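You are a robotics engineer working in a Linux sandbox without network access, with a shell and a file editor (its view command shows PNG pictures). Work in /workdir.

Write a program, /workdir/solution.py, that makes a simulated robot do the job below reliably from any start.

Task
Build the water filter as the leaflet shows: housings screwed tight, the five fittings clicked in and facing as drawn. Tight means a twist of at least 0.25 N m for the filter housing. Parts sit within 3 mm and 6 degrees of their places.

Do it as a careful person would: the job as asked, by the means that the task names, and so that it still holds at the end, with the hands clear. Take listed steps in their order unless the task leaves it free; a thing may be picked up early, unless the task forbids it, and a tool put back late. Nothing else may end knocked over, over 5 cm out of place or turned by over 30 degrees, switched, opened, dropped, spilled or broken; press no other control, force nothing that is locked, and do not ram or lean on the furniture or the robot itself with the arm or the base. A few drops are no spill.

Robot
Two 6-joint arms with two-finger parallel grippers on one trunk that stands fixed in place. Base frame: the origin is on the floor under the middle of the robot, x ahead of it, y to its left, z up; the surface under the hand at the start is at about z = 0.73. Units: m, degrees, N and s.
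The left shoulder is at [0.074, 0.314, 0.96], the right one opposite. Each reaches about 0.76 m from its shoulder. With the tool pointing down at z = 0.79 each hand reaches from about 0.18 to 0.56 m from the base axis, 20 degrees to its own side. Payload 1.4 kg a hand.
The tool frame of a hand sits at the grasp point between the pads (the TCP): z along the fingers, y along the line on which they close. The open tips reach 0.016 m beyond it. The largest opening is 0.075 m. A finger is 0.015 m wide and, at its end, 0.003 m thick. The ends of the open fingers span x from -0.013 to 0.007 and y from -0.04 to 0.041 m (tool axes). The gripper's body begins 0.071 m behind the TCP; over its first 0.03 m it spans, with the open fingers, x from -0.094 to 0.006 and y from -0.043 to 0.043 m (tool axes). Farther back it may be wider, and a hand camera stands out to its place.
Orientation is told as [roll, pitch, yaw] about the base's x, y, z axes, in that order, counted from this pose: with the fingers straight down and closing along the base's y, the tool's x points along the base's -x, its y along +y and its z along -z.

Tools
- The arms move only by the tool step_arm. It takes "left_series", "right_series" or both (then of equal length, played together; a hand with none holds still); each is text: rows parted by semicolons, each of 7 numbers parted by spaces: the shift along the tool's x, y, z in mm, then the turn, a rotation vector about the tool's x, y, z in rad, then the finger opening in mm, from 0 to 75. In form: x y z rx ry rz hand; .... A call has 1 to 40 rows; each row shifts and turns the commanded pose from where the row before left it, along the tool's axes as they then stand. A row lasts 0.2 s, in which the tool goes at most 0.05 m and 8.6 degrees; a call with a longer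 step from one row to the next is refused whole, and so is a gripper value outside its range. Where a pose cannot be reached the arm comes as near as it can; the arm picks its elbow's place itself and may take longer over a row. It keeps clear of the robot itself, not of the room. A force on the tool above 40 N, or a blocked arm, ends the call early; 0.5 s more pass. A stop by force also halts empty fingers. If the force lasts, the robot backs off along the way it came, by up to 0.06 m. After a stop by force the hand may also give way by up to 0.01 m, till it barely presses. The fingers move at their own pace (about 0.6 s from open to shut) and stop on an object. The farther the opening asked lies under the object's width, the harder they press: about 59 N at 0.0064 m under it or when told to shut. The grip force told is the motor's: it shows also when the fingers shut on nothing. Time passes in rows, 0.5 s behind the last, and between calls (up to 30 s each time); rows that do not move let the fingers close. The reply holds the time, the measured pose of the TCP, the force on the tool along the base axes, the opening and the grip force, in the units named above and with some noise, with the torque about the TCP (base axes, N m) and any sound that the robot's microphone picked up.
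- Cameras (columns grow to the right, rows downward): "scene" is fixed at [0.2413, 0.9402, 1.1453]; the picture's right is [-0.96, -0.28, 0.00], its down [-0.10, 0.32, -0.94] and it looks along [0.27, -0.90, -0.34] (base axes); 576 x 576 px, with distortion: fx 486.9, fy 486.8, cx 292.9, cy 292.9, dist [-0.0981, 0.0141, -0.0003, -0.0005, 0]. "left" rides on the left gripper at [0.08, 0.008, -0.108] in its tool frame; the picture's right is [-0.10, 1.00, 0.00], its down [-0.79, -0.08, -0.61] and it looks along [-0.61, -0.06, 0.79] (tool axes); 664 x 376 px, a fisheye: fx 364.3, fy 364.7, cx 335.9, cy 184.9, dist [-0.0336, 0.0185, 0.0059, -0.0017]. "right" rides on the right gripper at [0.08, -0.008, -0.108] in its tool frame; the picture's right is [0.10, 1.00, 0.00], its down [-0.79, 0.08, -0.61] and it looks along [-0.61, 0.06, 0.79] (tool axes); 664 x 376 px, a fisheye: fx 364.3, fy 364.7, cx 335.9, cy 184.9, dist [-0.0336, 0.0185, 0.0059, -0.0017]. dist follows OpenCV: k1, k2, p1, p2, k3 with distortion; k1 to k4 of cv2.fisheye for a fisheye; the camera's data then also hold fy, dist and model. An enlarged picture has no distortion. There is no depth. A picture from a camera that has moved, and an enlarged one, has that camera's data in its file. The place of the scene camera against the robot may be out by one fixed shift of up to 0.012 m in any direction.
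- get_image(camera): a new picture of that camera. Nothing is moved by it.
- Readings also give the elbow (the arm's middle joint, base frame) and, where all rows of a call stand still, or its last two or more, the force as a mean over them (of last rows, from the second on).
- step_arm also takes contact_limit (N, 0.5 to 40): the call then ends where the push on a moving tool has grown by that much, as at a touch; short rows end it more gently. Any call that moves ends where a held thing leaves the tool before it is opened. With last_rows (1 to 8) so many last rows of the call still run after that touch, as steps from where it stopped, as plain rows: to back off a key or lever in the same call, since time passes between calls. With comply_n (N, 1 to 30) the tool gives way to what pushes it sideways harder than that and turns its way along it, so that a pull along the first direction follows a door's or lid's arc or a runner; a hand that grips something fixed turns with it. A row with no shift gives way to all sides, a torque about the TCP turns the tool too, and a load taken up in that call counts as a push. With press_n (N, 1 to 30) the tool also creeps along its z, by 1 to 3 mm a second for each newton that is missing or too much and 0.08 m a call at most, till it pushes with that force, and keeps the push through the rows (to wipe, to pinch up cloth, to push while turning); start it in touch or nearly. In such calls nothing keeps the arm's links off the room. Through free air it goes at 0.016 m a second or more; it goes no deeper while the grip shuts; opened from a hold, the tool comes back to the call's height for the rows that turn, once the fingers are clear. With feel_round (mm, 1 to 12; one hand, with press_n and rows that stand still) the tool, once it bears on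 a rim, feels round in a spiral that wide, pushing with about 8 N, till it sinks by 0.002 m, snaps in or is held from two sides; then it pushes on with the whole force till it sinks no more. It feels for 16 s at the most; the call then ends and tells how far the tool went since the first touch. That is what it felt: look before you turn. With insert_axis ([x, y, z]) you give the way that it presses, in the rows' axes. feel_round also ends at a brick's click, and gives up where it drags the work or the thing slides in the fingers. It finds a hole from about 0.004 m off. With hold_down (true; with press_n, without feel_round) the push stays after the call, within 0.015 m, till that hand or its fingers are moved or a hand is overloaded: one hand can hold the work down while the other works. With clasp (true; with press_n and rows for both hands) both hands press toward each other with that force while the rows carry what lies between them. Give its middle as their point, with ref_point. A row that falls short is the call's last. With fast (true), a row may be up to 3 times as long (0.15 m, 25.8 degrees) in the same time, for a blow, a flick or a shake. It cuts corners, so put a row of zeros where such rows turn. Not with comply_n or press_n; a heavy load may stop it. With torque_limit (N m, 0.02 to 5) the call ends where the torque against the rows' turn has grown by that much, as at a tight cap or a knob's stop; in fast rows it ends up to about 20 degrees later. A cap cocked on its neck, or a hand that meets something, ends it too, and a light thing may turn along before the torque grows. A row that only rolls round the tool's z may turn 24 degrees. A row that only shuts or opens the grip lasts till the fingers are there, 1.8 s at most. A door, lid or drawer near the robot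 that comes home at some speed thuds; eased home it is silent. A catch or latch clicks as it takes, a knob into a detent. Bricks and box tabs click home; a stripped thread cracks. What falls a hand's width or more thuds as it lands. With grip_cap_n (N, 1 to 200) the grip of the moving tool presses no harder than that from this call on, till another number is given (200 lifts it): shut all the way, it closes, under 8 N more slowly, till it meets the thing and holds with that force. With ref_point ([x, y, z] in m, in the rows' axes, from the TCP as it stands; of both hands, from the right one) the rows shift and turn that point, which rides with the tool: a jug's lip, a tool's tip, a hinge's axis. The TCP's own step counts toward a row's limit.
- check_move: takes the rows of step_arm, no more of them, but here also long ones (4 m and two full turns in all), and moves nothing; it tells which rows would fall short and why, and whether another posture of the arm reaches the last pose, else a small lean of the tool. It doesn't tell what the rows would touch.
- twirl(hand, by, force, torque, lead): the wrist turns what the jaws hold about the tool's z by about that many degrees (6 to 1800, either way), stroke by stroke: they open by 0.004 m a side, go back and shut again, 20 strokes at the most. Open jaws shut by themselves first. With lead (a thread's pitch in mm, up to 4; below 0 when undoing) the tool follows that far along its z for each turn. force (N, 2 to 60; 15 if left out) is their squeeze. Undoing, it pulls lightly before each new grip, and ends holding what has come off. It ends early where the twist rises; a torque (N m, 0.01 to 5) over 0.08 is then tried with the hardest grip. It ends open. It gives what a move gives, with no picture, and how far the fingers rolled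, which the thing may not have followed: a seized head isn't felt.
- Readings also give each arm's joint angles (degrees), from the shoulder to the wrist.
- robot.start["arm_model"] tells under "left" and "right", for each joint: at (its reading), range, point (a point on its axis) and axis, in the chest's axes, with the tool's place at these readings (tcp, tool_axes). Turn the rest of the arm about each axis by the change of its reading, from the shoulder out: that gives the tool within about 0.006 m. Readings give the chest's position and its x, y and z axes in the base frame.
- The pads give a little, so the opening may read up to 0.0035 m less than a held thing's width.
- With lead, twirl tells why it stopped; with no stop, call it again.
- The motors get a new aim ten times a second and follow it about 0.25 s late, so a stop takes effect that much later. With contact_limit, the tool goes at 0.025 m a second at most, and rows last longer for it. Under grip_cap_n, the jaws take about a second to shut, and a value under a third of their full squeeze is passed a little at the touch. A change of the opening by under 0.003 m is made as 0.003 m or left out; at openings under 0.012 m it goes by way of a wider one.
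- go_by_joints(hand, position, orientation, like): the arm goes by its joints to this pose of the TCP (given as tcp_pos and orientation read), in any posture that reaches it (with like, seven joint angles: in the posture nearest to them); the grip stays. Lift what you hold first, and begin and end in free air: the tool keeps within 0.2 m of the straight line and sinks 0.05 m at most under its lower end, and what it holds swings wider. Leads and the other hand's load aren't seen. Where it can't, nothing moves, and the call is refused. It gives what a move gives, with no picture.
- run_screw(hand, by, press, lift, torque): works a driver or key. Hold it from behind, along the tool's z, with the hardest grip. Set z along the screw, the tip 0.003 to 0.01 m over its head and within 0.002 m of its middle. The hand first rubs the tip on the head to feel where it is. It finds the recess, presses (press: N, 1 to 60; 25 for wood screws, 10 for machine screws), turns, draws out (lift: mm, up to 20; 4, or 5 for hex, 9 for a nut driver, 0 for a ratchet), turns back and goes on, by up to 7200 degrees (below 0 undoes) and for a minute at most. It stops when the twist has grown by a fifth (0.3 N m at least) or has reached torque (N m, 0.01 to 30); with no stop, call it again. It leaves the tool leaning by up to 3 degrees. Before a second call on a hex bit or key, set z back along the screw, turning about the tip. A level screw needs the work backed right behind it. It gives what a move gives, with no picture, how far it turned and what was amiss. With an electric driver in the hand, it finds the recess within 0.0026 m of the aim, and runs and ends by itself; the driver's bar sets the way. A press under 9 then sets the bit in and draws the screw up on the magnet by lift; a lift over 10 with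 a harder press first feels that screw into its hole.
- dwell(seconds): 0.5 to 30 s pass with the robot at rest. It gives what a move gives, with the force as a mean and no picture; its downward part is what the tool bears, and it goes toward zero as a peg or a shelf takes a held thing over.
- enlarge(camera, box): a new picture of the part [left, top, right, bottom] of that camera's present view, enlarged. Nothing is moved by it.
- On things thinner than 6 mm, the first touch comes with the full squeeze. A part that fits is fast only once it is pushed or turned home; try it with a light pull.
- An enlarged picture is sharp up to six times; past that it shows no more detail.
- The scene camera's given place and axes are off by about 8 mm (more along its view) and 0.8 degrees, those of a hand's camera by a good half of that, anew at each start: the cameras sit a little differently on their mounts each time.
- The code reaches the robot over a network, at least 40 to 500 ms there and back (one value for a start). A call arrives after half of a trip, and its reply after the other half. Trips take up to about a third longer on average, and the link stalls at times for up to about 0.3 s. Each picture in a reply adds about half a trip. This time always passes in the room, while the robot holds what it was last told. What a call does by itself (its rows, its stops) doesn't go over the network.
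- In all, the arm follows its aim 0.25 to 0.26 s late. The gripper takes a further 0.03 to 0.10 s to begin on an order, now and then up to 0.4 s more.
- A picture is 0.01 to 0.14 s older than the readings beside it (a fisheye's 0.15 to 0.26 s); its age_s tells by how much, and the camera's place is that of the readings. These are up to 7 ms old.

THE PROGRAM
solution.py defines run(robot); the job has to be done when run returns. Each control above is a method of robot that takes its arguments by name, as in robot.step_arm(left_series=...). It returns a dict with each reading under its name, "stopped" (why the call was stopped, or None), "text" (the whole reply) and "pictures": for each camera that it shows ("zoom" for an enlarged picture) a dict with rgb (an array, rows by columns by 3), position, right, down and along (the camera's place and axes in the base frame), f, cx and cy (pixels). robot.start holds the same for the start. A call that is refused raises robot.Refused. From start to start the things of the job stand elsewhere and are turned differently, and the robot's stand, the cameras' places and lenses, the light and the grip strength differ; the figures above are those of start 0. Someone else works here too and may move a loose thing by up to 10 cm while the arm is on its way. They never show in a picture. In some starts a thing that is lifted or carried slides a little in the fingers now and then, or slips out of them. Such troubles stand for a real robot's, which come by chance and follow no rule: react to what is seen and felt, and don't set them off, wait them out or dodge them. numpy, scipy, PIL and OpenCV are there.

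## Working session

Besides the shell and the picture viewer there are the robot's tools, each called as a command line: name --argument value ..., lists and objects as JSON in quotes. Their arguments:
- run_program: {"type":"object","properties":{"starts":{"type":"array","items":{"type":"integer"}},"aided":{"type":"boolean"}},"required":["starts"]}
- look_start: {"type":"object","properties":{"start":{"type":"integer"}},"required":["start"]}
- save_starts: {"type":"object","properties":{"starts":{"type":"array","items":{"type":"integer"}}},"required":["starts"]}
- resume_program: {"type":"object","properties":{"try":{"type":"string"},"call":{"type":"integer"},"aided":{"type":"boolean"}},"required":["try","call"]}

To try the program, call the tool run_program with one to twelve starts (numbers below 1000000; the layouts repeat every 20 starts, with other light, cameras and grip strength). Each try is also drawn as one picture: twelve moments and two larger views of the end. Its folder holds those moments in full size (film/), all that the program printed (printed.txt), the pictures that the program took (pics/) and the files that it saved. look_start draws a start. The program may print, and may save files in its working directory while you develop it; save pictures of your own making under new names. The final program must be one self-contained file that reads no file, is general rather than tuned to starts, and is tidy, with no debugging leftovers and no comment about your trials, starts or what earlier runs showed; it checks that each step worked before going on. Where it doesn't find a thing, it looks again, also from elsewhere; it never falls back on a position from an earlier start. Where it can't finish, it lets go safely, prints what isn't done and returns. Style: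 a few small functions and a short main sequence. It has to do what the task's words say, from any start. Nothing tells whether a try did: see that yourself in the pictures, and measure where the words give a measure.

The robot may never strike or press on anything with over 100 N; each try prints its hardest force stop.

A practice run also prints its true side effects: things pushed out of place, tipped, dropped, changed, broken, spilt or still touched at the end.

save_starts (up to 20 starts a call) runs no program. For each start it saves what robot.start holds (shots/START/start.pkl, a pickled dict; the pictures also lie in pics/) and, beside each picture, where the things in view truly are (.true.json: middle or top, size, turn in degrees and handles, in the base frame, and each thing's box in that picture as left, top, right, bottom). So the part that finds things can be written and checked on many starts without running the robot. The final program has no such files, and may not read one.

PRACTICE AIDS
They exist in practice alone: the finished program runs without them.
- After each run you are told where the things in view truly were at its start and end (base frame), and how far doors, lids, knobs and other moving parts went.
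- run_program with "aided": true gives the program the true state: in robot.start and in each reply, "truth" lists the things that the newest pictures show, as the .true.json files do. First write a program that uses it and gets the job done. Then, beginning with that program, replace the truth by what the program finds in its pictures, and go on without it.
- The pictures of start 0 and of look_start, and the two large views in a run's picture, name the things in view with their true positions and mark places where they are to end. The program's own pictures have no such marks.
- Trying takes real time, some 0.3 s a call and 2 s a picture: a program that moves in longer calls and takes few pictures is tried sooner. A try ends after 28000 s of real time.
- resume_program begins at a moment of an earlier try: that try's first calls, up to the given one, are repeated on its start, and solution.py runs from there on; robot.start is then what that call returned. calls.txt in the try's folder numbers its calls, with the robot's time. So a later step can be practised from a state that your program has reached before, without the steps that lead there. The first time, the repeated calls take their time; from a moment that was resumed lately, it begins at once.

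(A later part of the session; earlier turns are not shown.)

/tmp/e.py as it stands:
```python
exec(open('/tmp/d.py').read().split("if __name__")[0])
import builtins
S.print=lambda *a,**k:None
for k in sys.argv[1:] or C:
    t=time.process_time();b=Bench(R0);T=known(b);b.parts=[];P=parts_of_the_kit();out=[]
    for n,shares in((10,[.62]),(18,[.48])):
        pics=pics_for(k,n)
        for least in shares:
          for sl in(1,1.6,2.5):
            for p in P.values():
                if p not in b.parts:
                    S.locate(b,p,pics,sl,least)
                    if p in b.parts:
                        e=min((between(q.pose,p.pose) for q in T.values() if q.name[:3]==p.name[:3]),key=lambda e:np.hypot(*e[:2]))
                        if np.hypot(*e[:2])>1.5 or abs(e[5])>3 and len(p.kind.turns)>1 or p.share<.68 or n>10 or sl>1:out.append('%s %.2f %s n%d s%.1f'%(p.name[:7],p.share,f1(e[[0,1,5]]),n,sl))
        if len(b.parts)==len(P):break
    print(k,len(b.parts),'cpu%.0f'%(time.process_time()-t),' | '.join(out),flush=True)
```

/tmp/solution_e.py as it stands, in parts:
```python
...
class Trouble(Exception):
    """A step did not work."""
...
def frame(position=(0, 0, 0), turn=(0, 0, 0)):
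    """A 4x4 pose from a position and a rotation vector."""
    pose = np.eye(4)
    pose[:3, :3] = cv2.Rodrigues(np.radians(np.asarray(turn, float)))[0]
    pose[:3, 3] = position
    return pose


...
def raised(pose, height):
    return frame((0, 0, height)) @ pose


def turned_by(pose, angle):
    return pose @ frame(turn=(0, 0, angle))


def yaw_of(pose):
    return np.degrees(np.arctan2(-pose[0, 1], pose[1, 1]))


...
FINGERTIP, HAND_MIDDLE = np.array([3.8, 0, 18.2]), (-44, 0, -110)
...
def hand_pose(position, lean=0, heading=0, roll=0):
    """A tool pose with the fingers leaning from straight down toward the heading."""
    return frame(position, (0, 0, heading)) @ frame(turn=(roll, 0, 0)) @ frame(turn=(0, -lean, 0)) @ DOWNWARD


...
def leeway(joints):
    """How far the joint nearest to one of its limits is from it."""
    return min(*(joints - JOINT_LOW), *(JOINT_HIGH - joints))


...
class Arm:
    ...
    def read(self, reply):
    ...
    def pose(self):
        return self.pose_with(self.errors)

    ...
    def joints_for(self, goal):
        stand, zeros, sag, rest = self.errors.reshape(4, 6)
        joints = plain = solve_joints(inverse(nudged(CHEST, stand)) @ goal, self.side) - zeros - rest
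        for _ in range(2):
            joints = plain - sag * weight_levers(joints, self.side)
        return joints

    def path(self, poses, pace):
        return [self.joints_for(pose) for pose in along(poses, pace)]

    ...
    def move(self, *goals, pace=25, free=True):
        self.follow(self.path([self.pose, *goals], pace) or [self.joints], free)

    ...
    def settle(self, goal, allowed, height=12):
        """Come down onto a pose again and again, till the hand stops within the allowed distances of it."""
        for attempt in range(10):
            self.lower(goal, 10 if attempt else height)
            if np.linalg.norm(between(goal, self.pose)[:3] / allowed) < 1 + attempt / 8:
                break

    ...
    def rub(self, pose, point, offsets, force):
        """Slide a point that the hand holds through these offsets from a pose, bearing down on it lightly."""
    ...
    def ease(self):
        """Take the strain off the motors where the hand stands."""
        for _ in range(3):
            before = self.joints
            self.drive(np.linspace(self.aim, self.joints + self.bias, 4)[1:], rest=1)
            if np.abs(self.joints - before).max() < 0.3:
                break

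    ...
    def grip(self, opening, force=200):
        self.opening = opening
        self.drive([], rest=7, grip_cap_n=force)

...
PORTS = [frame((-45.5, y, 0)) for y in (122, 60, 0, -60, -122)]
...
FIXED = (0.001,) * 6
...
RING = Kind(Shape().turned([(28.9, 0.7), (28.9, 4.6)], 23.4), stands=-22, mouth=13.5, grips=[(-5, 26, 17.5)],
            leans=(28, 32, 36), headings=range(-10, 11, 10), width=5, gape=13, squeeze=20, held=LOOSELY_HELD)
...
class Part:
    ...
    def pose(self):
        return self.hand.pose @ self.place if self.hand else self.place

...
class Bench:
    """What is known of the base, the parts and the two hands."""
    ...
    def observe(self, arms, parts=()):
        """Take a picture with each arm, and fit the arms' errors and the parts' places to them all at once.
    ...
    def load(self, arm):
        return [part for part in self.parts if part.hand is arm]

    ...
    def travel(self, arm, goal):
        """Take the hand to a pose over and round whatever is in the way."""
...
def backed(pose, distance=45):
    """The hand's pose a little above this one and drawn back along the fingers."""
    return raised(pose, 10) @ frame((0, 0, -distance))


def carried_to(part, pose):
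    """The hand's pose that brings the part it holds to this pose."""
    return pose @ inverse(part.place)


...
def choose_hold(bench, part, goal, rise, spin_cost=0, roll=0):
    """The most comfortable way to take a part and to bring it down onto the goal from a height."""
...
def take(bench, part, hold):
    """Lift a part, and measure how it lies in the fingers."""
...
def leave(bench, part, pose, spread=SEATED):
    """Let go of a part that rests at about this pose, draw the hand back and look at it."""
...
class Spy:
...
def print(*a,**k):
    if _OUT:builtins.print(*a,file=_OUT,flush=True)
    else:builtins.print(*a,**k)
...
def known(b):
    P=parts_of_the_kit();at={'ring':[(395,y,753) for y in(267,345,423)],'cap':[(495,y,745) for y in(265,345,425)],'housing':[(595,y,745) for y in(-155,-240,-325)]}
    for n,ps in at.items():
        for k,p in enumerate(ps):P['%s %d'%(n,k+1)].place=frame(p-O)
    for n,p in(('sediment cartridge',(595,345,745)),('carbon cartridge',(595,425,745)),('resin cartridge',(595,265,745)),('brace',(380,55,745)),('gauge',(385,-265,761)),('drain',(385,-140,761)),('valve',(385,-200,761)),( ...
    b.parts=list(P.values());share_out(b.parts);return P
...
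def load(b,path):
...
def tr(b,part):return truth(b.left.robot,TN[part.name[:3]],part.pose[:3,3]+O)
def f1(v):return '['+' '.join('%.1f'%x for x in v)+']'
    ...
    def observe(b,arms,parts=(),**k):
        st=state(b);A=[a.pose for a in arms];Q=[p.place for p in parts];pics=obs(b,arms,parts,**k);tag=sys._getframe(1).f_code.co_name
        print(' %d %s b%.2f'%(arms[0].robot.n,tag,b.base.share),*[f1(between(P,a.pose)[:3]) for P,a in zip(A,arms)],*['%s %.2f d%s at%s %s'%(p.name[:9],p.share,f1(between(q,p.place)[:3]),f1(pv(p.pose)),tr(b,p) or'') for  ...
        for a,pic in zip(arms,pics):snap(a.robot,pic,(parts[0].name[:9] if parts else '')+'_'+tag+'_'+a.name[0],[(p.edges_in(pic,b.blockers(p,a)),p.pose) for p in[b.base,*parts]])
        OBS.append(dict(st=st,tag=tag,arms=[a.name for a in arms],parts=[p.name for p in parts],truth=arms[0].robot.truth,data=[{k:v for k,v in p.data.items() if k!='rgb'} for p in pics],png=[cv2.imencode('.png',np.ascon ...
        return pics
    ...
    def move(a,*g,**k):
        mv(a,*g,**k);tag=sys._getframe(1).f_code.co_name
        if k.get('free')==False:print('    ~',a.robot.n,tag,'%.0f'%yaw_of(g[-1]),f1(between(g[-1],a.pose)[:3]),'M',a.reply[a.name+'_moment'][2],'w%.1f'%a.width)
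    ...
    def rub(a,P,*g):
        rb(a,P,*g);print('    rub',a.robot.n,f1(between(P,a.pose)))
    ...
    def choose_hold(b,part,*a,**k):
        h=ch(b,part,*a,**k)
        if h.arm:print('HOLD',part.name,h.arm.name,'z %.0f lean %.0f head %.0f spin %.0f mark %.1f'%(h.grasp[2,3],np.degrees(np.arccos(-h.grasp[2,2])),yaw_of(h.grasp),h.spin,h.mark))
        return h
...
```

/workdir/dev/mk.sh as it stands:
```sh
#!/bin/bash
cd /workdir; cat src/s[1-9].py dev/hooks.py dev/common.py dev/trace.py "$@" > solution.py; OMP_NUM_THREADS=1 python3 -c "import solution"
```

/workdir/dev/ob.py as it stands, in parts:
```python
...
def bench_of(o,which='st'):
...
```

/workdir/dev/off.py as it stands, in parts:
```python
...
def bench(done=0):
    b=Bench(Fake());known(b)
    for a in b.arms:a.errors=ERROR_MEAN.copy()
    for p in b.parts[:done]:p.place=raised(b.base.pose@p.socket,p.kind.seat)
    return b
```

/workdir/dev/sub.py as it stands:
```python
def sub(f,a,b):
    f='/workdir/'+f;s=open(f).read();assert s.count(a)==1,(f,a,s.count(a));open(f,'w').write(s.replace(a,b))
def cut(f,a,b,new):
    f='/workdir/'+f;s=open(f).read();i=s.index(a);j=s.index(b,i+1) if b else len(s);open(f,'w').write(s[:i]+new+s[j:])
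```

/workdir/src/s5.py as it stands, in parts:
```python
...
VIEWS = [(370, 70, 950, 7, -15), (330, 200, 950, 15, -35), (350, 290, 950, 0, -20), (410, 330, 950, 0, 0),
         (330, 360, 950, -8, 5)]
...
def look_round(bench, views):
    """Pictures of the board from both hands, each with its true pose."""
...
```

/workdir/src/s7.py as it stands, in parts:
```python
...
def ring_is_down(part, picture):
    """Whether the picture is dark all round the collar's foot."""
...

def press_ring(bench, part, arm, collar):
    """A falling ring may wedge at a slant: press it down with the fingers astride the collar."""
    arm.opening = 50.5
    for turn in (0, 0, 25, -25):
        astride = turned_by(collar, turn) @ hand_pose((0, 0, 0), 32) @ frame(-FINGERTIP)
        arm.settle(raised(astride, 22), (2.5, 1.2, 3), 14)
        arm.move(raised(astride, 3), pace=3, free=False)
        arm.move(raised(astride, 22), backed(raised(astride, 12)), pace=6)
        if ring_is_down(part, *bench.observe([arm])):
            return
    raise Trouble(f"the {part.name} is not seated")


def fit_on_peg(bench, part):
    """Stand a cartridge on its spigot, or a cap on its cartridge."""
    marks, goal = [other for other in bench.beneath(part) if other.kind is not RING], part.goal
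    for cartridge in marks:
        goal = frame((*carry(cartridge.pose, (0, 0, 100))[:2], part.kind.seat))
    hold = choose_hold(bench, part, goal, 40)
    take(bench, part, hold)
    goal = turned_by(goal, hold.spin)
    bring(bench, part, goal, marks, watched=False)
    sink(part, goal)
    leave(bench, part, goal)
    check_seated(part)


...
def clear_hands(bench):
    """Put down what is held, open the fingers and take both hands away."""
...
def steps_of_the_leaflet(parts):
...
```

View /tmp/m.png

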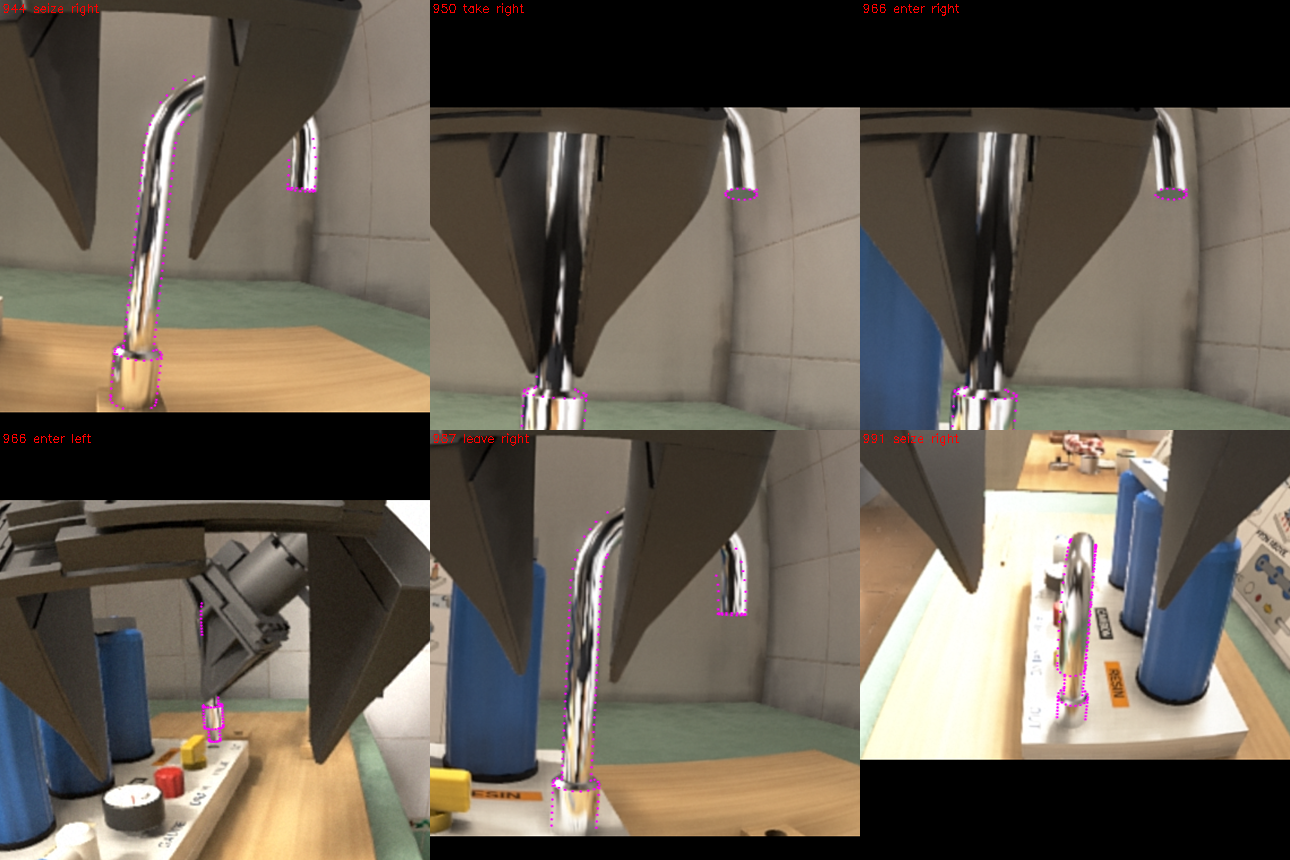

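```bash
cd /workdir; export OMP_NUM_THREADS=1; sed -n '/ 966 enter/,/STEP face_by/p' runs/045_start24/out.txt | cut -c1-150; python3 - <<'E'
import pickle,numpy as np
for s,a,b in((24,964,987),):
  for e in pickle.load(open('runs/045_start%d/log.pkl'%s,'rb')):
    if a<=e['n']<=b and 'right_tcp_pos' in e['r']:
        r=e['r'];print(e['n'],(np.array(r['right_tcp_pos'])*1000).round(1),r['right_orientation'],r['right_ft_force'],r['right_moment'],r['right_width'],r.get('heard',''))
E
cat /tmp/e.out
```

```text
 966 enter b0.96 [0.2 -0.2 -0.2] [0.1 -0.0 0.1] tap 0.81 d[-0.1 0.1 0.0] at[-47.2 -123.7 20.0 -0.3 0.2 0.1]  w10.8
    rub 970 [0.2 -0.1 0.9 0.4 0.1 -0.2]
    push 972 -4 [0.5 0.9 4.9 0.1 -0.2 -0.1] 
    rub 973 [0.4 -1.2 -1.1 0.8 0.0 -0.3]
    push 975 -4 [0.2 0.8 -0.4 0.5 0.1 -0.1] 
    push 978 -4 [-0.2 0.9 3.0 0.5 -0.1 -0.1] 
STEP click_in_tap call 979 t2262 cpu213
    push 981 -10 [-0.2 0.5 2.3 -0.1 -0.6 -0.3] 
  # 982  {'heard': 'snap'}
    push 983 -24 [0.2 -0.5 -1.1 0.0 -0.3 -0.8] snap
 987 leave b0.97 [-0.3 -0.3 -0.2] tap 0.62 d[0.1 -0.4 -0.3] at[-45.4 -122.4 -0.3 -0.9 0.8 -8.2]  w25.9
STEP face_by_touch_tap call 988 t2279 cpu214
964 [482.7 -72.3 829. ] [-3.8, -50.2, -9.7] [2.1, 2.1, -2.1] [-0.06, 0.0, -0.06] 0.0108 
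967 [484.1 -69.1 824.1] [-3.6, -50.1, -9.9] [-1.5, -2.4, -1.9] [0.05, -0.06, -0.01] 0.0108 
968 [486.  -66.8 826.4] [-3.2, -50.6, -10.1] [-0.8, -1.5, -1.0] [0.09, -0.03, -0.01] 0.0108 
969 [485.4 -68.1 825.5] [-3.3, -50.3, -10.1] [0.0, -0.5, -1.5] [0.0, -0.02, -0.05] 0.0108 
970 [483.  -69.2 821.5] [-2.8, -50.1, -10.5] [0.3, -3.6, 1.0] [0.01, -0.1, 0.06] 0.0108 
971 [485.  -70.4 821.9] [-2.4, -50.4, -11.1] [2.1, 1.7, 0.1] [-0.01, 0.08, 0.01] 0.0108 
972 [484.9 -70.3 821.9] [-2.5, -50.4, -11.1] [0.8, -0.2, -0.9] [-0.01, 0.0, -0.02] 0.0108 
973 [483.1 -70.1 819.6] [-2.2, -50.1, -11.1] [1.8, -2.9, -0.7] [0.02, -0.17, 0.05] 0.0108 
974 [484.4 -71.  814.7] [-1.6, -50.1, -11.9] [0.9, 0.3, -0.3] [0.02, 0.07, 0.01] 0.0108 
975 [484.4 -70.9 814.6] [-1.5, -50.0, -12.0] [1.2, 1.1, -1.8] [-0.03, 0.02, 0.03] 0.0108 
976 [484.5 -71.2 814.5] [-1.5, -50.0, -12.0] [1.2, 0.2, -0.9] [-0.04, 0.05, -0.01] 0.0108 
977 [484.3 -70.7 814. ] [-2.6, -50.3, -10.9] [-1.6, -2.2, 0.9] [0.07, -0.04, -0.04] 0.0108 
978 [484.1 -70.5 814.1] [-2.6, -50.3, -10.9] [-1.5, -0.7, 0.2] [0.02, 0.03, 0.0] 0.0108 
979 [484.3 -70.7 814.2] [-2.5, -50.3, -10.9] [-0.6, 0.9, -0.8] [0.04, 0.02, 0.0] 0.0108 
980 [484.3 -71.  812.8] [-3.5, -50.8, -10.4] [-3.3, -1.4, 1.2] [0.0, -0.08, -0.1] 0.0108 
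981 [483.8 -70.3 812.9] [-3.4, -50.9, -10.4] [0.4, 0.9, -0.3] [-0.01, 0.0, -0.01] 0.0108 
982 [484.  -70.9 809.5] [-3.5, -50.6, -10.7] [-2.9, -1.2, -0.4] [0.29, -0.48, 0.08] 0.0108 snap
983 [483.8 -70.6 809.6] [-3.4, -50.6, -10.8] [-1.0, -0.4, -0.2] [0.11, -0.37, 0.07] 0.0108 
984 [484.  -71.  809.6] [-3.4, -50.7, -10.9] [0.3, 0.5, -1.1] [0.01, -0.28, 0.0] 0.0108 
985 [482.3 -68.7 809.7] [-3.6, -50.6, -10.5] [-1.3, 0.7, -0.2] [0.03, -0.26, -0.02] 0.0259 
986 [449.3 -59.1 851. ] [-2.8, -51.3, -11.1] [-0.4, -1.1, -0.5] [0.05, 0.03, 0.0] 0.0259 
```

```bash
cd /workdir; export OMP_NUM_THREADS=1; cat > /tmp/g.py <<'E'
import sys;sys.path.insert(0,'/workdir/dev')
from ob import *
for d in sorted(glob.glob('runs/04[456]_*')):
    OB=[o for o in pickle.load(open(d+'/obs.pkl','rb')) if o['parts'][:1]==['tap']];L={e['n']:e for e in pickle.load(open(d+'/log.pkl','rb'))}
    k=[i for i,o in enumerate(OB) if o['tag']=='leave']
    if not k or len(OB)<=k[0]+1:continue
    k=k[0];j=max(i for i in range(k) if OB[i]['tag']=='seize');out=[]
    b,P,(a,)=bench_of(OB[j],'after');y0=yaw_of(P['tap'].pose);ys=yaw_of(bench_of(OB[j])[1]['tap'].pose)
    for o in OB[j+1:k]:
        b,P,_=bench_of(o);b2,P2,_=bench_of(o,'after');out.append(yaw_of(P2['tap'].pose)-yaw_of(P['tap'].pose))
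    o=OB[k+1];b,P,(a,)=bench_of(o,'after');n=o['after']['n']
    while L[n]['r'].get('right_width',1)>.02:n+=1
    a.read(L[n+1]['r']);a.aim=a.joints+a.bias;a.read(L[n+1]['r']);a.aim=a.aim-a.lead;a.read(L[n+1]['r']);x,y=(a.pose[:3,3]-PORTS[4][:3,3])[:2]
    print(d[5:],'survey %.1f seize %.1f'%(ys,y0),'corr',f1(out),'sum %.1f'%sum(out),'leave %.1f'%yaw_of(bench_of(OB[k],'after')[1]['tap'].pose),'pinchview %.1f'%yaw_of(P['tap'].pose),'touch %.1f'%np.degrees(np.arctan2(x,-y)),' if frozen: %.1f'%(np.degrees(np.arctan2(x,-y))+sum(out)+y0))
E
python3 /tmp/g.py; cat /tmp/e.out
```

```text
044_start18 survey -0.0 seize 3.1 corr [-3.1 -0.6 0.8 1.1 -1.1 -1.2 0.9 -0.6 -0.2 0.5] sum -3.4 leave -3.2 pinchview -3.2 touch -2.2  if frozen: -2.5Traceback (most recent call last):
  File "/tmp/g.py", line 12, in <module>
    while L[n]['r'].get('right_width',1)>.02:n+=1
          ~^^^
KeyError: 658
```

```bash
cd /workdir; export OMP_NUM_THREADS=1; sed -i "s/    o=OB\[k+1\];b,P/    if OB[k+1]['tag']!='seize':continue\n    o=OB[k+1];b,P/" /tmp/g.py; sed -i "s/runs\/04\[456\]_/runs\/04[56]_/" /tmp/g.py; python3 /tmp/g.py; cat /tmp/e.out; ps aux | grep e.py | head -3
```

```text
045_start20 survey 0.6 seize 0.4 corr [-2.8 -3.5 -1.3 -1.2] sum -8.8 leave -2.3 pinchview -5.4 touch -3.1  if frozen: -11.5
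045_start22 survey 0.4 seize -0.2 corr [-0.3 -2.2 -1.7 0.6] sum -3.5 leave -2.8 pinchview -2.6 touch -2.8  if frozen: -6.5
045_start24 survey 0.1 seize -1.3 corr [1.1 0.2 0.6 0.1] sum 2.1 leave -8.2 pinchview -7.4 touch -6.2  if frozen: -5.4
045_start25 survey 0.7 seize 1.9 corr [-1.1 -3.4 -1.6 -1.2] sum -7.2 leave -0.3 pinchview -1.8 touch -1.6  if frozen: -6.9
045_start28 survey 0.8 seize 3.9 corr [-0.9 -5.0 -0.7 -1.0] sum -7.7 leave -0.5 pinchview 0.2 touch -0.3  if frozen: -4.1
045_start30 survey 0.0 seize -2.4 corr [0.4 0.5 -2.8] sum -1.9 leave -4.0 pinchview -0.8 touch -0.3  if frozen: -4.7
045_start31 survey 0.1 seize 1.4 corr [-2.6 -3.1 -4.5 -1.3] sum -11.6 leave -7.3 pinchview -7.6 touch -1.0  if frozen: -11.3
046_start22 survey -0.0 seize -0.7 corr [0.3 -0.5 -0.4 0.4] sum -0.2 leave -1.4 pinchview -0.8 touch -0.6  if frozen: -1.5
046_start24 survey -0.0 seize -1.6 corr [2.3 -0.2 -1.3 -0.2] sum 0.6 leave -3.6 pinchview -0.2 touch 0.5  if frozen: -0.5
046_start3 survey -0.0 seize 3.6 corr [-1.2 -1.0 -0.2 -0.2] sum -2.6 leave -2.3 pinchview -1.9 touch -1.7  if frozen: -0.6
046_start9 survey -0.0 seize 0.3 corr [-0.4 0.4 0.2 0.1] sum 0.3 leave -0.4 pinchview 0.8 touch -0.2  if frozen: 0.4
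agent    10447  0.0  0.0   4320  2668 ?        S    18:29   0:00 grep e.py
```

```bash
cd /workdir; cat /tmp/e.out; sed -n '/STEP fit_ring/,/STEP fit_on/p' runs/045_start23/out.txt | cut -c1-170 | head -90; grep -c "down False" runs/04[15]*/out.txt runs/039*/out.txt | grep -v ':0'
```

```text
STEP fit_ring_ring3 call 29 t82 cpu113
HOLD ring 3 left z 18 lean 28 head -0 spin -30 mark -16.0
 32 seize b0.87 [0.4 -0.5 -3.0] ring 3 0.83 d[-0.0 0.4 1.1] at[-138.1 212.4 -21.3 0.0 0.1 0.0] T-138,212,-20/-90.0/0 w18.4
 40 take b0.87 [-0.9 -0.4 -0.6] ring 3 0.62 d[-0.9 -0.1 0.5] at[-134.1 211.5 21.0 -0.0 3.5 0.0] T-134,211,25/-90.0/2 w5.2
 42 fit_ring b0.88 [0.1 -0.1 -0.5] ring 3 0.54 d[-0.2 0.0 0.4] at[31.9 78.5 40.0 19.7 -5.5 -29.7] T30,77,44/-121.0/19 w5.2
    ~ 46 fit_ring -30 [-3.3 -5.1 -1.8] M 0.02 w5.2
    ~ 47 fit_ring -30 [-3.8 -6.0 1.9] M -0.05 w5.2
 48 fit_ring b0.87 [0.3 -0.9 -0.7] ring 3 0.70 d[0.1 -0.1 0.1] at[35.2 86.3 13.7 5.6 -1.7 -30.9] T34,86,18/-121.0/6 w5.2
 52 leave b0.90 [-0.0 0.7 0.2] ring 3 0.45 d[0.0 0.0 0.0] at[34.5 85.0 0.0 -0.0 0.0 0.0] T34,85,10/-122.0/11 w19.2
    ~ 55 press_ring -30 [3.2 -1.1 9.0] M -0.04 w50.2
 57 press_ring b0.90 [-0.1 -0.7 -0.1] w50.2
    down False T34,85,9/-123.0/9
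    ~ 59 press_ring -30 [2.4 -1.3 8.6] M -0.01 w50.2
 61 press_ring b0.90 [0.5 0.7 -0.0] w50.2
    down True T34,85,2/-123.0/0
STEP fit_ring_ring2 call 62 t160 cpu117
HOLD ring 2 left z 18 lean 28 head -0 spin -30 mark -17.5
 64 seize b0.89 [-0.6 -0.9 -1.6] ring 2 0.77 d[2.0 -0.1 0.5] at[-136.5 290.4 -22.4 -0.0 -0.4 0.0] T-138,290,-20/-90.0/0 w18.4
 73 take b0.88 [-1.1 -1.3 -0.1] ring 2 0.64 d[-1.3 -0.3 -0.2] at[-135.8 290.5 21.3 1.1 3.8 0.2] T-134,289,25/-88.0/1 w5.4
 75 fit_ring b0.88 [0.4 0.7 -0.0] ring 2 0.60 d[-0.0 -0.2 0.3] at[30.0 -7.3 42.1 19.4 -5.2 -29.5] T28,-9,46/-118.0/19 w5.4
    ~ 79 fit_ring -30 [-3.1 -6.5 -1.2] M 0.02 w5.4
    ~ 80 fit_ring -30 [-2.9 -6.4 1.2] M -0.02 w5.4
 81 fit_ring b0.83 [0.3 -0.1 -0.4] ring 2 0.45 d[0.3 -0.1 0.1] at[36.0 1.7 14.4 5.5 -1.4 -30.8] T36,2,19/-119.0/7 w5.4
 85 leave b0.84 [-0.2 -0.7 0.1] ring 2 0.28 d[0.0 -0.0 0.0] at[34.5 -0.0 0.0 0.0 0.0 -0.0] T36,3,13/-118.0/21 w19.4
    ~ 88 press_ring -30 [8.2 -4.9 11.0] M 0.03 w50.4
 90 press_ring b0.85 [0.6 0.2 -0.1] w50.4
    down False T36,0,11/-119.0/17
    ~ 93 press_ring -30 [8.8 -4.2 10.3] M 0.03 w50.4
 95 press_ring b0.82 [0.8 1.3 -0.0] w50.4
    down False T36,0,11/-119.0/17
    ~ 97 press_ring -5 [3.0 -2.7 11.4] M 0.1 w50.4
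 99 press_ring b0.84 [0.4 -0.5 -0.1] w50.4
    down False T36,0,11/-118.0/17
    ~ 101 press_ring -55 [4.4 -0.7 11.8] M -0.04 w50.4
 103 press_ring b0.84 [0.0 -0.3 -0.4] w50.4
    down False T34,0,10/-118.0/14
Trying again: the ring 2 is not seated.
HOLD ring 2 left z 18 lean 36 head -10 spin -20 mark -26.6
 113 seize b0.85 [0.2 -0.4 -0.1] ring 2 0.57 d[0.0 -0.0 0.0] at[34.5 -0.0 0.0 0.0 0.0 -0.0] T34,0,10/-118.0/14 w18.0
Trying again: the ring 2 is not in the fingers.
 129 look_round b0.85 [1.0 0.2 0.3] w25.6
 131 look_round b0.83 [-0.3 0.4 0.2] w25.6
 133 look_round b0.88 [-0.1 -0.3 0.2] w25.6
 135 look_round b0.82 [-0.3 -0.2 0.9] w25.6
 137 look_round b0.81 [0.3 -0.2 0.5] w25.6
 139 look_round b0.87 [-0.0 -0.2 -0.6] w75.0
 141 look_round b0.85 [0.1 -0.1 0.8] w75.0
 143 look_round b0.93 [-0.1 1.1 -0.1] w75.0
 145 look_round b0.86 [-0.6 -0.9 -0.4] w75.0
 147 look_round b0.87 [0.3 0.1 0.1] w75.0
  found ring 2 0.74 [566.5 54.7 -0.0]
HOLD ring 2 left z 18 lean 36 head -10 spin -20 mark -28.1
 150 seize b0.89 [0.1 -0.6 -0.4] ring 2 0.00 d[0.0 0.0 0.0] at[34.0 -0.3 -3.9 0.0 -0.4 -0.0] T34,0,2/-114.0/0 w17.6
Trying again: the ring 2 is not where it was.
 159 look_round b0.86 [0.9 0.7 0.2] w31.6
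 161 look_round b0.82 [-0.6 0.1 -0.0] w31.6
 163 look_round b0.90 [0.0 -1.0 0.3] w31.6
 165 look_round b0.82 [-0.5 -0.1 0.5] w31.6
 167 look_round b0.83 [0.2 0.7 0.6] w31.6
 169 look_round b0.88 [-0.1 -0.1 -0.3] w75.0
 171 look_round b0.84 [0.2 -0.3 0.4] w75.0
 173 look_round b0.92 [-0.1 0.1 -0.2] w75.0
 175 look_round b0.87 [-0.2 0.1 0.1] w75.0
 177 look_round b0.87 [0.1 0.6 -0.0] w75.0
  found ring 2 0.62 NO
  found ring 2 0.62 NO
  found ring 2 0.62 NO
 180 look_round b0.84 [0.0 0.4 0.4] w31.6
 182 look_round b0.94 [0.7 -0.3 0.5] w31.6
 184 look_round b0.92 [-0.9 -0.7 -1.0] w31.6
 186 look_round b0.85 [1.2 0.4 0.2] w31.6
 189 look_round b0.87 [-0.1 -0.1 -0.4] w75.0
 191 look_round b0.95 [0.3 0.7 -0.0] w75.0
 193 look_round b0.92 [0.3 -0.1 0.4] w75.0
 195 look_round b0.91 [0.8 0.0 -1.0] w75.0
  found ring 2 0.62 NO
  found ring 2 0.62 NO
  found ring 2 0.62 NO
Given up: not found: ring 2. Not fitted: ring 2, ring 1, sediment cartridge, carbon cartridge, resin cartridge, cap 2, cap 3, cap 1, housing 2, housing 1, housing 3, brac
END t536 cpu191
runs/045_start23/out.txt:5
```

```bash
cd /workdir; export OMP_NUM_THREADS=1; cat /tmp/e.out; python3 - <<'E'
import sys;sys.path.insert(0,'dev')
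from sub import sub,cut
cut('src/s7.py','def press_ring(','def fit_on_peg(','''def press_ring(bench, part, arm, collar):
    """A falling ring may wedge at a slant or hang on the rim.
    Wipe it off the rim with the opening fingers, and press it down with them astride the collar."""
    for turn in (0, 0, 25, -25, 0, 40, -40, 0):
        astride = turned_by(collar, turn) @ hand_pose((2, 0, 0), 32) @ frame(-FINGERTIP)
        if leeway(arm.joints_for(raised(astride, 26))) < 4:
            continue
        arm.opening = 42
        arm.settle(raised(astride, 24), (2.5, 1.5, 3), 14)
        arm.rub(astride, collar[:3, 3], np.outer((24, 20, 17, 15), (0, 0, 1)), 1)
        arm.grip(51)
        arm.rub(astride, collar[:3, 3], np.outer((15, 12, 9, 7, 6), (0, 0, 1)), 4)
        arm.ease()
        arm.move(raised(astride, 22), backed(raised(astride, 12)), pace=6)
        if ring_is_down(part, *bench.observe([arm])):
            return
    raise Trouble(f"the {part.name} is not seated")


''')
E
cat > dev/e26.py <<'E'
def trial(robot):
    b=Bench(robot);P=known(b);parts=b.parts;b.parts=[];look_round(b,VIEWS[:3]);b.parts=parts;rng=np.random.default_rng(int(robot.start['left_tcp_pos'][0]*1e4))
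    for _,part in steps_of_the_leaflet(P)[:3]:
      try:
        hold=choose_hold(b,part,raised(part.goal,RING.mouth),25,roll=20);take(b,part,hold);arm,heading=hold.arm,yaw_of(hold.grasp);collar=turned_by(part.socket,heading+hold.spin)
        phi=rng.choice([90,90,90,60,120,30,150,0,180,-90,-60]);off=2.6*np.array([np.cos(np.radians(phi)),np.sin(np.radians(phi))])
        def at(z):return carried_to(part,turned_by(collar@frame((*off,z)),-heading))
        b.travel(arm,at(35));b.observe([arm],[part]);arm.settle(at(18.5),(1,1,1.5),15);leave(b,part,part.goal,FIXED);print('WEDGE',phi,tr(b,part))
        press_ring(b,part,arm,collar)
      except Trouble as t:print('GAVE UP',t);clear_hands(b)
E
dev/mk.sh dev/e26.py
```

```text
(no output)
```

run_program --starts '[23,1,2,4,5,6]' --aided true

```text
start 23: the program ran to its end; ended at 367 s after 163 calls; force stops 0; side effects: none; picture: runs/047_start23/film.png
truly, at the start (base frame, m): sealing ring middle [0.395, 0.267, 0.755], turned -90.0 degrees; sediment cartridge middle [0.595, 0.345, 0.796], turned -90.0 degrees; centring cap middle [0.495, 0.265, 0.752], turned -90.0 degrees; sealing ring middle [0.395, 0.345, 0.755], turned -90.0 degrees; carbon cartridge middle [0.595, 0.425, 0.796], turned -90.0 degrees; centring cap middle [0.495, 0.345, 0.752], turned -90.0 degrees; sealing ring middle [0.395, 0.423, 0.755], turned -90.0 degrees; resin cartridge middle [0.595, 0.265, 0.796], turned -90.0 degrees; centring cap middle [0.495, 0.425, 0.752], turned -90.0 degrees; top brace middle [0.38, 0.055, 0.751], turned -90.0 degrees; filter housing middle [0.595, -0.155, 0.811], turned -90.0 degrees; filter housing middle [0.595, -0.24, 0.811], turned -90.0 degrees; filter housing middle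 [0.595, -0.325, 0.811], turned -90.0 degrees; inlet elbow middle [0.385, -0.32, 0.77], turned -90.0 degrees; pressure gauge middle [0.385, -0.265, 0.766], turned -90.0 degrees; drain stopper middle [0.385, -0.14, 0.763], turned -90.0 degrees
truly, at the end (base frame, m): sealing ring middle [0.568, 0.14, 0.777], turned -121.0 degrees; sediment cartridge middle [0.595, 0.345, 0.796], turned -90.0 degrees; centring cap middle [0.495, 0.265, 0.752], turned -90.0 degrees; sealing ring middle [0.567, 0.055, 0.785], turned -118.0 degrees; carbon cartridge middle [0.595, 0.425, 0.796], turned -90.0 degrees; centring cap middle [0.495, 0.345, 0.752], turned -90.0 degrees; sealing ring middle [0.567, -0.029, 0.777], turned -136.0 degrees; resin cartridge middle [0.595, 0.265, 0.796], turned -90.0 degrees; centring cap middle [0.495, 0.425, 0.752], turned -90.0 degrees; top brace middle [0.38, 0.055, 0.751], turned -90.0 degrees; filter housing middle [0.595, -0.155, 0.811], turned -90.0 degrees; filter housing middle [0.595, -0.24, 0.811], turned -90.0 degrees; filter housing middle [0.595, -0.325, 0.811], turned -90.0 degrees; inlet elbow middle [0.385, -0.321, 0.77], turned -90.0 degrees; pressure gauge middle [0.385, -0.265, 0.766], turned -90.0 degrees; drain stopper middle [0.385, -0.14, 0.763], turned -90.0 degrees

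start 1: the program ran to its end; ended at 358 s after 154 calls; force stops 0; side effects: none; picture: runs/047_start1/film.png
truly, at the start (base frame, m): sealing ring middle [0.395, 0.267, 0.755], turned -90.0 degrees; sediment cartridge middle [0.595, 0.345, 0.796], turned -90.0 degrees; centring cap middle [0.495, 0.265, 0.752], turned -90.0 degrees; sealing ring middle [0.395, 0.345, 0.755], turned -90.0 degrees; carbon cartridge middle [0.595, 0.425, 0.796], turned -90.0 degrees; centring cap middle [0.495, 0.345, 0.752], turned -90.0 degrees; sealing ring middle [0.395, 0.423, 0.755], turned -90.0 degrees; resin cartridge middle [0.595, 0.265, 0.796], turned -90.0 degrees; centring cap middle [0.495, 0.425, 0.752], turned -90.0 degrees; top brace middle [0.38, 0.055, 0.751], turned -90.0 degrees; filter housing middle [0.595, -0.155, 0.811], turned -90.0 degrees; filter housing middle [0.595, -0.24, 0.811], turned -90.0 degrees; filter housing middle [0.595, -0.325, 0.811], turned -90.0 degrees; inlet elbow middle [0.385, -0.32, 0.77], turned -90.0 degrees; pressure gauge middle [0.385, -0.265, 0.766], turned -90.0 degrees; drain stopper middle [0.385, -0.14, 0.763], turned -90.0 degrees
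truly, at the end (base frame, m): sealing ring middle [0.567, 0.14, 0.777], turned -127.0 degrees; sediment cartridge middle [0.595, 0.345, 0.796], turned -90.0 degrees; centring cap middle [0.495, 0.265, 0.752], turned -90.0 degrees; sealing ring middle [0.568, 0.055, 0.777], turned -118.0 degrees; carbon cartridge middle [0.595, 0.425, 0.796], turned -90.0 degrees; centring cap middle [0.495, 0.345, 0.752], turned -90.0 degrees; sealing ring middle [0.567, -0.03, 0.777], turned -130.0 degrees; resin cartridge middle [0.595, 0.265, 0.796], turned -90.0 degrees; centring cap middle [0.495, 0.425, 0.752], turned -90.0 degrees; top brace middle [0.38, 0.055, 0.751], turned -90.0 degrees; filter housing middle [0.595, -0.155, 0.811], turned -90.0 degrees; filter housing middle [0.595, -0.24, 0.811], turned -90.0 degrees; filter housing middle [0.595, -0.325, 0.811], turned -90.0 degrees; inlet elbow middle [0.385, -0.32, 0.77], turned -90.0 degrees; pressure gauge middle [0.385, -0.265, 0.766], turned -90.0 degrees; drain stopper middle [0.385, -0.14, 0.763], turned -90.0 degrees

start 2: the program ran to its end; ended at 352 s after 172 calls; force stops 1, the hardest at 40 N; side effects: none; picture: runs/047_start2/film.png
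truly, at the start (base frame, m): sealing ring middle [0.395, 0.267, 0.755], turned -90.0 degrees; sediment cartridge middle [0.595, 0.345, 0.796], turned -90.0 degrees; centring cap middle [0.495, 0.265, 0.752], turned -90.0 degrees; sealing ring middle [0.395, 0.345, 0.755], turned -90.0 degrees; carbon cartridge middle [0.595, 0.425, 0.796], turned -90.0 degrees; centring cap middle [0.495, 0.345, 0.752], turned -90.0 degrees; sealing ring middle [0.395, 0.423, 0.755], turned -90.0 degrees; resin cartridge middle [0.595, 0.265, 0.796], turned -90.0 degrees; centring cap middle [0.495, 0.425, 0.752], turned -90.0 degrees; top brace middle [0.38, 0.055, 0.751], turned -90.0 degrees; filter housing middle [0.595, -0.155, 0.811], turned -90.0 degrees; filter housing middle [0.595, -0.24, 0.811], turned -90.0 degrees; filter housing middle [0.595, -0.325, 0.811], turned -90.0 degrees; inlet elbow middle [0.385, -0.32, 0.77], turned -90.0 degrees; pressure gauge middle [0.385, -0.265, 0.766], turned -90.0 degrees; drain stopper middle [0.385, -0.14, 0.763], turned -90.0 degrees
truly, at the end (base frame, m): sealing ring middle [0.567, 0.153, 0.788], turned -142.0 degrees; sediment cartridge middle [0.595, 0.345, 0.796], turned -90.0 degrees; centring cap middle [0.495, 0.265, 0.752], turned -90.0 degrees; sealing ring middle [0.566, 0.055, 0.777], turned -116.0 degrees; carbon cartridge middle [0.595, 0.425, 0.796], turned -90.0 degrees; centring cap middle [0.495, 0.345, 0.752], turned -90.0 degrees; sealing ring middle [0.568, -0.03, 0.786], turned -143.0 degrees; resin cartridge middle [0.595, 0.265, 0.796], turned -90.0 degrees; centring cap middle [0.495, 0.425, 0.752], turned -90.0 degrees; top brace middle [0.38, 0.055, 0.751], turned -90.0 degrees; filter housing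 middle [0.595, -0.155, 0.811], turned -90.0 degrees; filter housing middle [0.595, -0.24, 0.811], turned -90.0 degrees; filter housing middle [0.595, -0.325, 0.811], turned -90.0 degrees; inlet elbow middle [0.385, -0.321, 0.77], turned -90.0 degrees; pressure gauge middle [0.385, -0.265, 0.766], turned -90.0 degrees; drain stopper middle [0.385, -0.14, 0.763], turned -90.0 degrees

start 4: the program ran to its end; ended at 560 s after 262 calls; force stops 1, the hardest at 40 N; side effects: none; picture: runs/047_start4/film.png
truly, at the start (base frame, m): sealing ring middle [0.395, 0.267, 0.755], turned -90.0 degrees; sediment cartridge middle [0.595, 0.345, 0.796], turned -90.0 degrees; centring cap middle [0.495, 0.265, 0.752], turned -90.0 degrees; sealing ring middle [0.395, 0.345, 0.755], turned -90.0 degrees; carbon cartridge middle [0.595, 0.425, 0.796], turned -90.0 degrees; centring cap middle [0.495, 0.345, 0.752], turned -90.0 degrees; sealing ring middle [0.395, 0.423, 0.755], turned -90.0 degrees; resin cartridge middle [0.595, 0.265, 0.796], turned -90.0 degrees; centring cap middle [0.495, 0.425, 0.752], turned -90.0 degrees; top brace middle [0.38, 0.055, 0.751], turned -90.0 degrees; filter housing middle [0.595, -0.155, 0.811], turned -90.0 degrees; filter housing middle [0.595, -0.24, 0.811], turned -90.0 degrees; filter housing middle [0.595, -0.325, 0.811], turned -90.0 degrees; inlet elbow middle [0.385, -0.32, 0.77], turned -90.0 degrees; pressure gauge middle [0.385, -0.265, 0.766], turned -90.0 degrees; drain stopper middle [0.385, -0.14, 0.763], turned -90.0 degrees
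truly, at the end (base frame, m): sealing ring middle [0.558, 0.144, 0.788], turned -148.0 degrees; sediment cartridge middle [0.595, 0.345, 0.796], turned -90.0 degrees; centring cap middle [0.495, 0.265, 0.752], turned -90.0 degrees; sealing ring middle [0.567, 0.056, 0.777], turned -118.0 degrees; carbon cartridge middle [0.595, 0.425, 0.796], turned -90.0 degrees; centring cap middle [0.495, 0.345, 0.752], turned -90.0 degrees; sealing ring middle [0.558, -0.043, 0.787], turned -107.0 degrees; resin cartridge middle [0.595, 0.265, 0.796], turned -90.0 degrees; centring cap middle [0.495, 0.425, 0.752], turned -90.0 degrees; top brace middle [0.38, 0.055, 0.751], turned -90.0 degrees; filter housing middle [0.595, -0.155, 0.811], turned -90.0 degrees; filter housing middle [0.595, -0.24, 0.811], turned -90.0 degrees; filter housing middle [0.595, -0.325, 0.811], turned -90.0 degrees; inlet elbow middle [0.385, -0.32, 0.77], turned -90.0 degrees; pressure gauge middle [0.385, -0.265, 0.766], turned -90.0 degrees; drain stopper middle [0.385, -0.14, 0.763], turned -90.0 degrees

start 5: the program ran to its end; ended at 593 s after 242 calls; force stops 0; side effects: none; picture: runs/047_start5/film.png
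truly, at the start (base frame, m): sealing ring middle [0.395, 0.267, 0.755], turned -90.0 degrees; sediment cartridge middle [0.595, 0.345, 0.796], turned -90.0 degrees; centring cap middle [0.495, 0.265, 0.752], turned -90.0 degrees; sealing ring middle [0.395, 0.345, 0.755], turned -90.0 degrees; carbon cartridge middle [0.595, 0.425, 0.796], turned -90.0 degrees; centring cap middle [0.495, 0.345, 0.752], turned -90.0 degrees; sealing ring middle [0.395, 0.423, 0.755], turned -90.0 degrees; resin cartridge middle [0.595, 0.265, 0.796], turned -90.0 degrees; centring cap middle [0.495, 0.425, 0.752], turned -90.0 degrees; top brace middle [0.38, 0.055, 0.751], turned -90.0 degrees; filter housing middle [0.595, -0.155, 0.811], turned -90.0 degrees; filter housing middle [0.595, -0.24, 0.811], turned -90.0 degrees; filter housing middle [0.595, -0.325, 0.811], turned -90.0 degrees; inlet elbow middle [0.385, -0.32, 0.77], turned -90.0 degrees; pressure gauge middle [0.385, -0.265, 0.766], turned -90.0 degrees; drain stopper middle [0.385, -0.14, 0.763], turned -90.0 degrees
truly, at the end (base frame, m): sealing ring middle [0.567, 0.141, 0.777], turned -133.0 degrees; sediment cartridge middle [0.595, 0.345, 0.796], turned -90.0 degrees; centring cap middle [0.495, 0.265, 0.752], turned -90.0 degrees; sealing ring middle [0.567, 0.055, 0.777], turned -118.0 degrees; carbon cartridge middle [0.595, 0.425, 0.796], turned -90.0 degrees; centring cap middle [0.495, 0.345, 0.752], turned -90.0 degrees; sealing ring middle [0.569, -0.019, 0.788], turned -146.0 degrees; resin cartridge middle [0.595, 0.265, 0.796], turned -90.0 degrees; centring cap middle [0.495, 0.425, 0.752], turned -90.0 degrees; top brace middle [0.38, 0.055, 0.751], turned -90.0 degrees; filter housing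 middle [0.595, -0.155, 0.811], turned -90.0 degrees; filter housing middle [0.595, -0.24, 0.811], turned -90.0 degrees; filter housing middle [0.595, -0.325, 0.811], turned -90.0 degrees; inlet elbow middle [0.385, -0.32, 0.77], turned -90.0 degrees; pressure gauge middle [0.385, -0.265, 0.766], turned -90.0 degrees; drain stopper middle [0.385, -0.14, 0.763], turned -90.0 degrees

start 6: the program ran to its end; ended at 395 s after 163 calls; force stops 0; side effects: none; picture: runs/047_start6/film.png
truly, at the start (base frame, m): sealing ring middle [0.395, 0.267, 0.755], turned -90.0 degrees; sediment cartridge middle [0.595, 0.345, 0.796], turned -90.0 degrees; centring cap middle [0.495, 0.265, 0.752], turned -90.0 degrees; sealing ring middle [0.395, 0.345, 0.755], turned -90.0 degrees; carbon cartridge middle [0.595, 0.425, 0.796], turned -90.0 degrees; centring cap middle [0.495, 0.345, 0.752], turned -90.0 degrees; sealing ring middle [0.395, 0.423, 0.755], turned -90.0 degrees; resin cartridge middle [0.595, 0.265, 0.796], turned -90.0 degrees; centring cap middle [0.495, 0.425, 0.752], turned -90.0 degrees; top brace middle [0.38, 0.055, 0.751], turned -90.0 degrees; filter housing middle [0.595, -0.155, 0.811], turned -90.0 degrees; filter housing middle [0.595, -0.24, 0.811], turned -90.0 degrees; filter housing middle [0.595, -0.325, 0.811], turned -90.0 degrees; inlet elbow middle [0.385, -0.32, 0.77], turned -90.0 degrees; pressure gauge middle [0.385, -0.265, 0.766], turned -90.0 degrees; drain stopper middle [0.385, -0.14, 0.763], turned -90.0 degrees
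truly, at the end (base frame, m): sealing ring middle [0.568, 0.14, 0.777], turned -118.0 degrees; sediment cartridge middle [0.595, 0.345, 0.796], turned -90.0 degrees; centring cap middle [0.495, 0.265, 0.752], turned -90.0 degrees; sealing ring middle [0.568, 0.054, 0.777], turned -115.0 degrees; carbon cartridge middle [0.595, 0.425, 0.796], turned -90.0 degrees; centring cap middle [0.495, 0.345, 0.752], turned -90.0 degrees; sealing ring middle [0.567, -0.03, 0.777], turned -138.0 degrees; resin cartridge middle [0.595, 0.265, 0.796], turned -90.0 degrees; centring cap middle [0.495, 0.425, 0.752], turned -90.0 degrees; top brace middle [0.38, 0.055, 0.751], turned -90.0 degrees; filter housing middle [0.595, -0.155, 0.811], turned -90.0 degrees; filter housing middle [0.595, -0.24, 0.811], turned -90.0 degrees; filter housing middle [0.595, -0.325, 0.811], turned -90.0 degrees; inlet elbow middle [0.385, -0.321, 0.77], turned -90.0 degrees; pressure gauge middle [0.385, -0.265, 0.766], turned -90.0 degrees; drain stopper middle [0.385, -0.14, 0.763], turned -90.0 degrees
```

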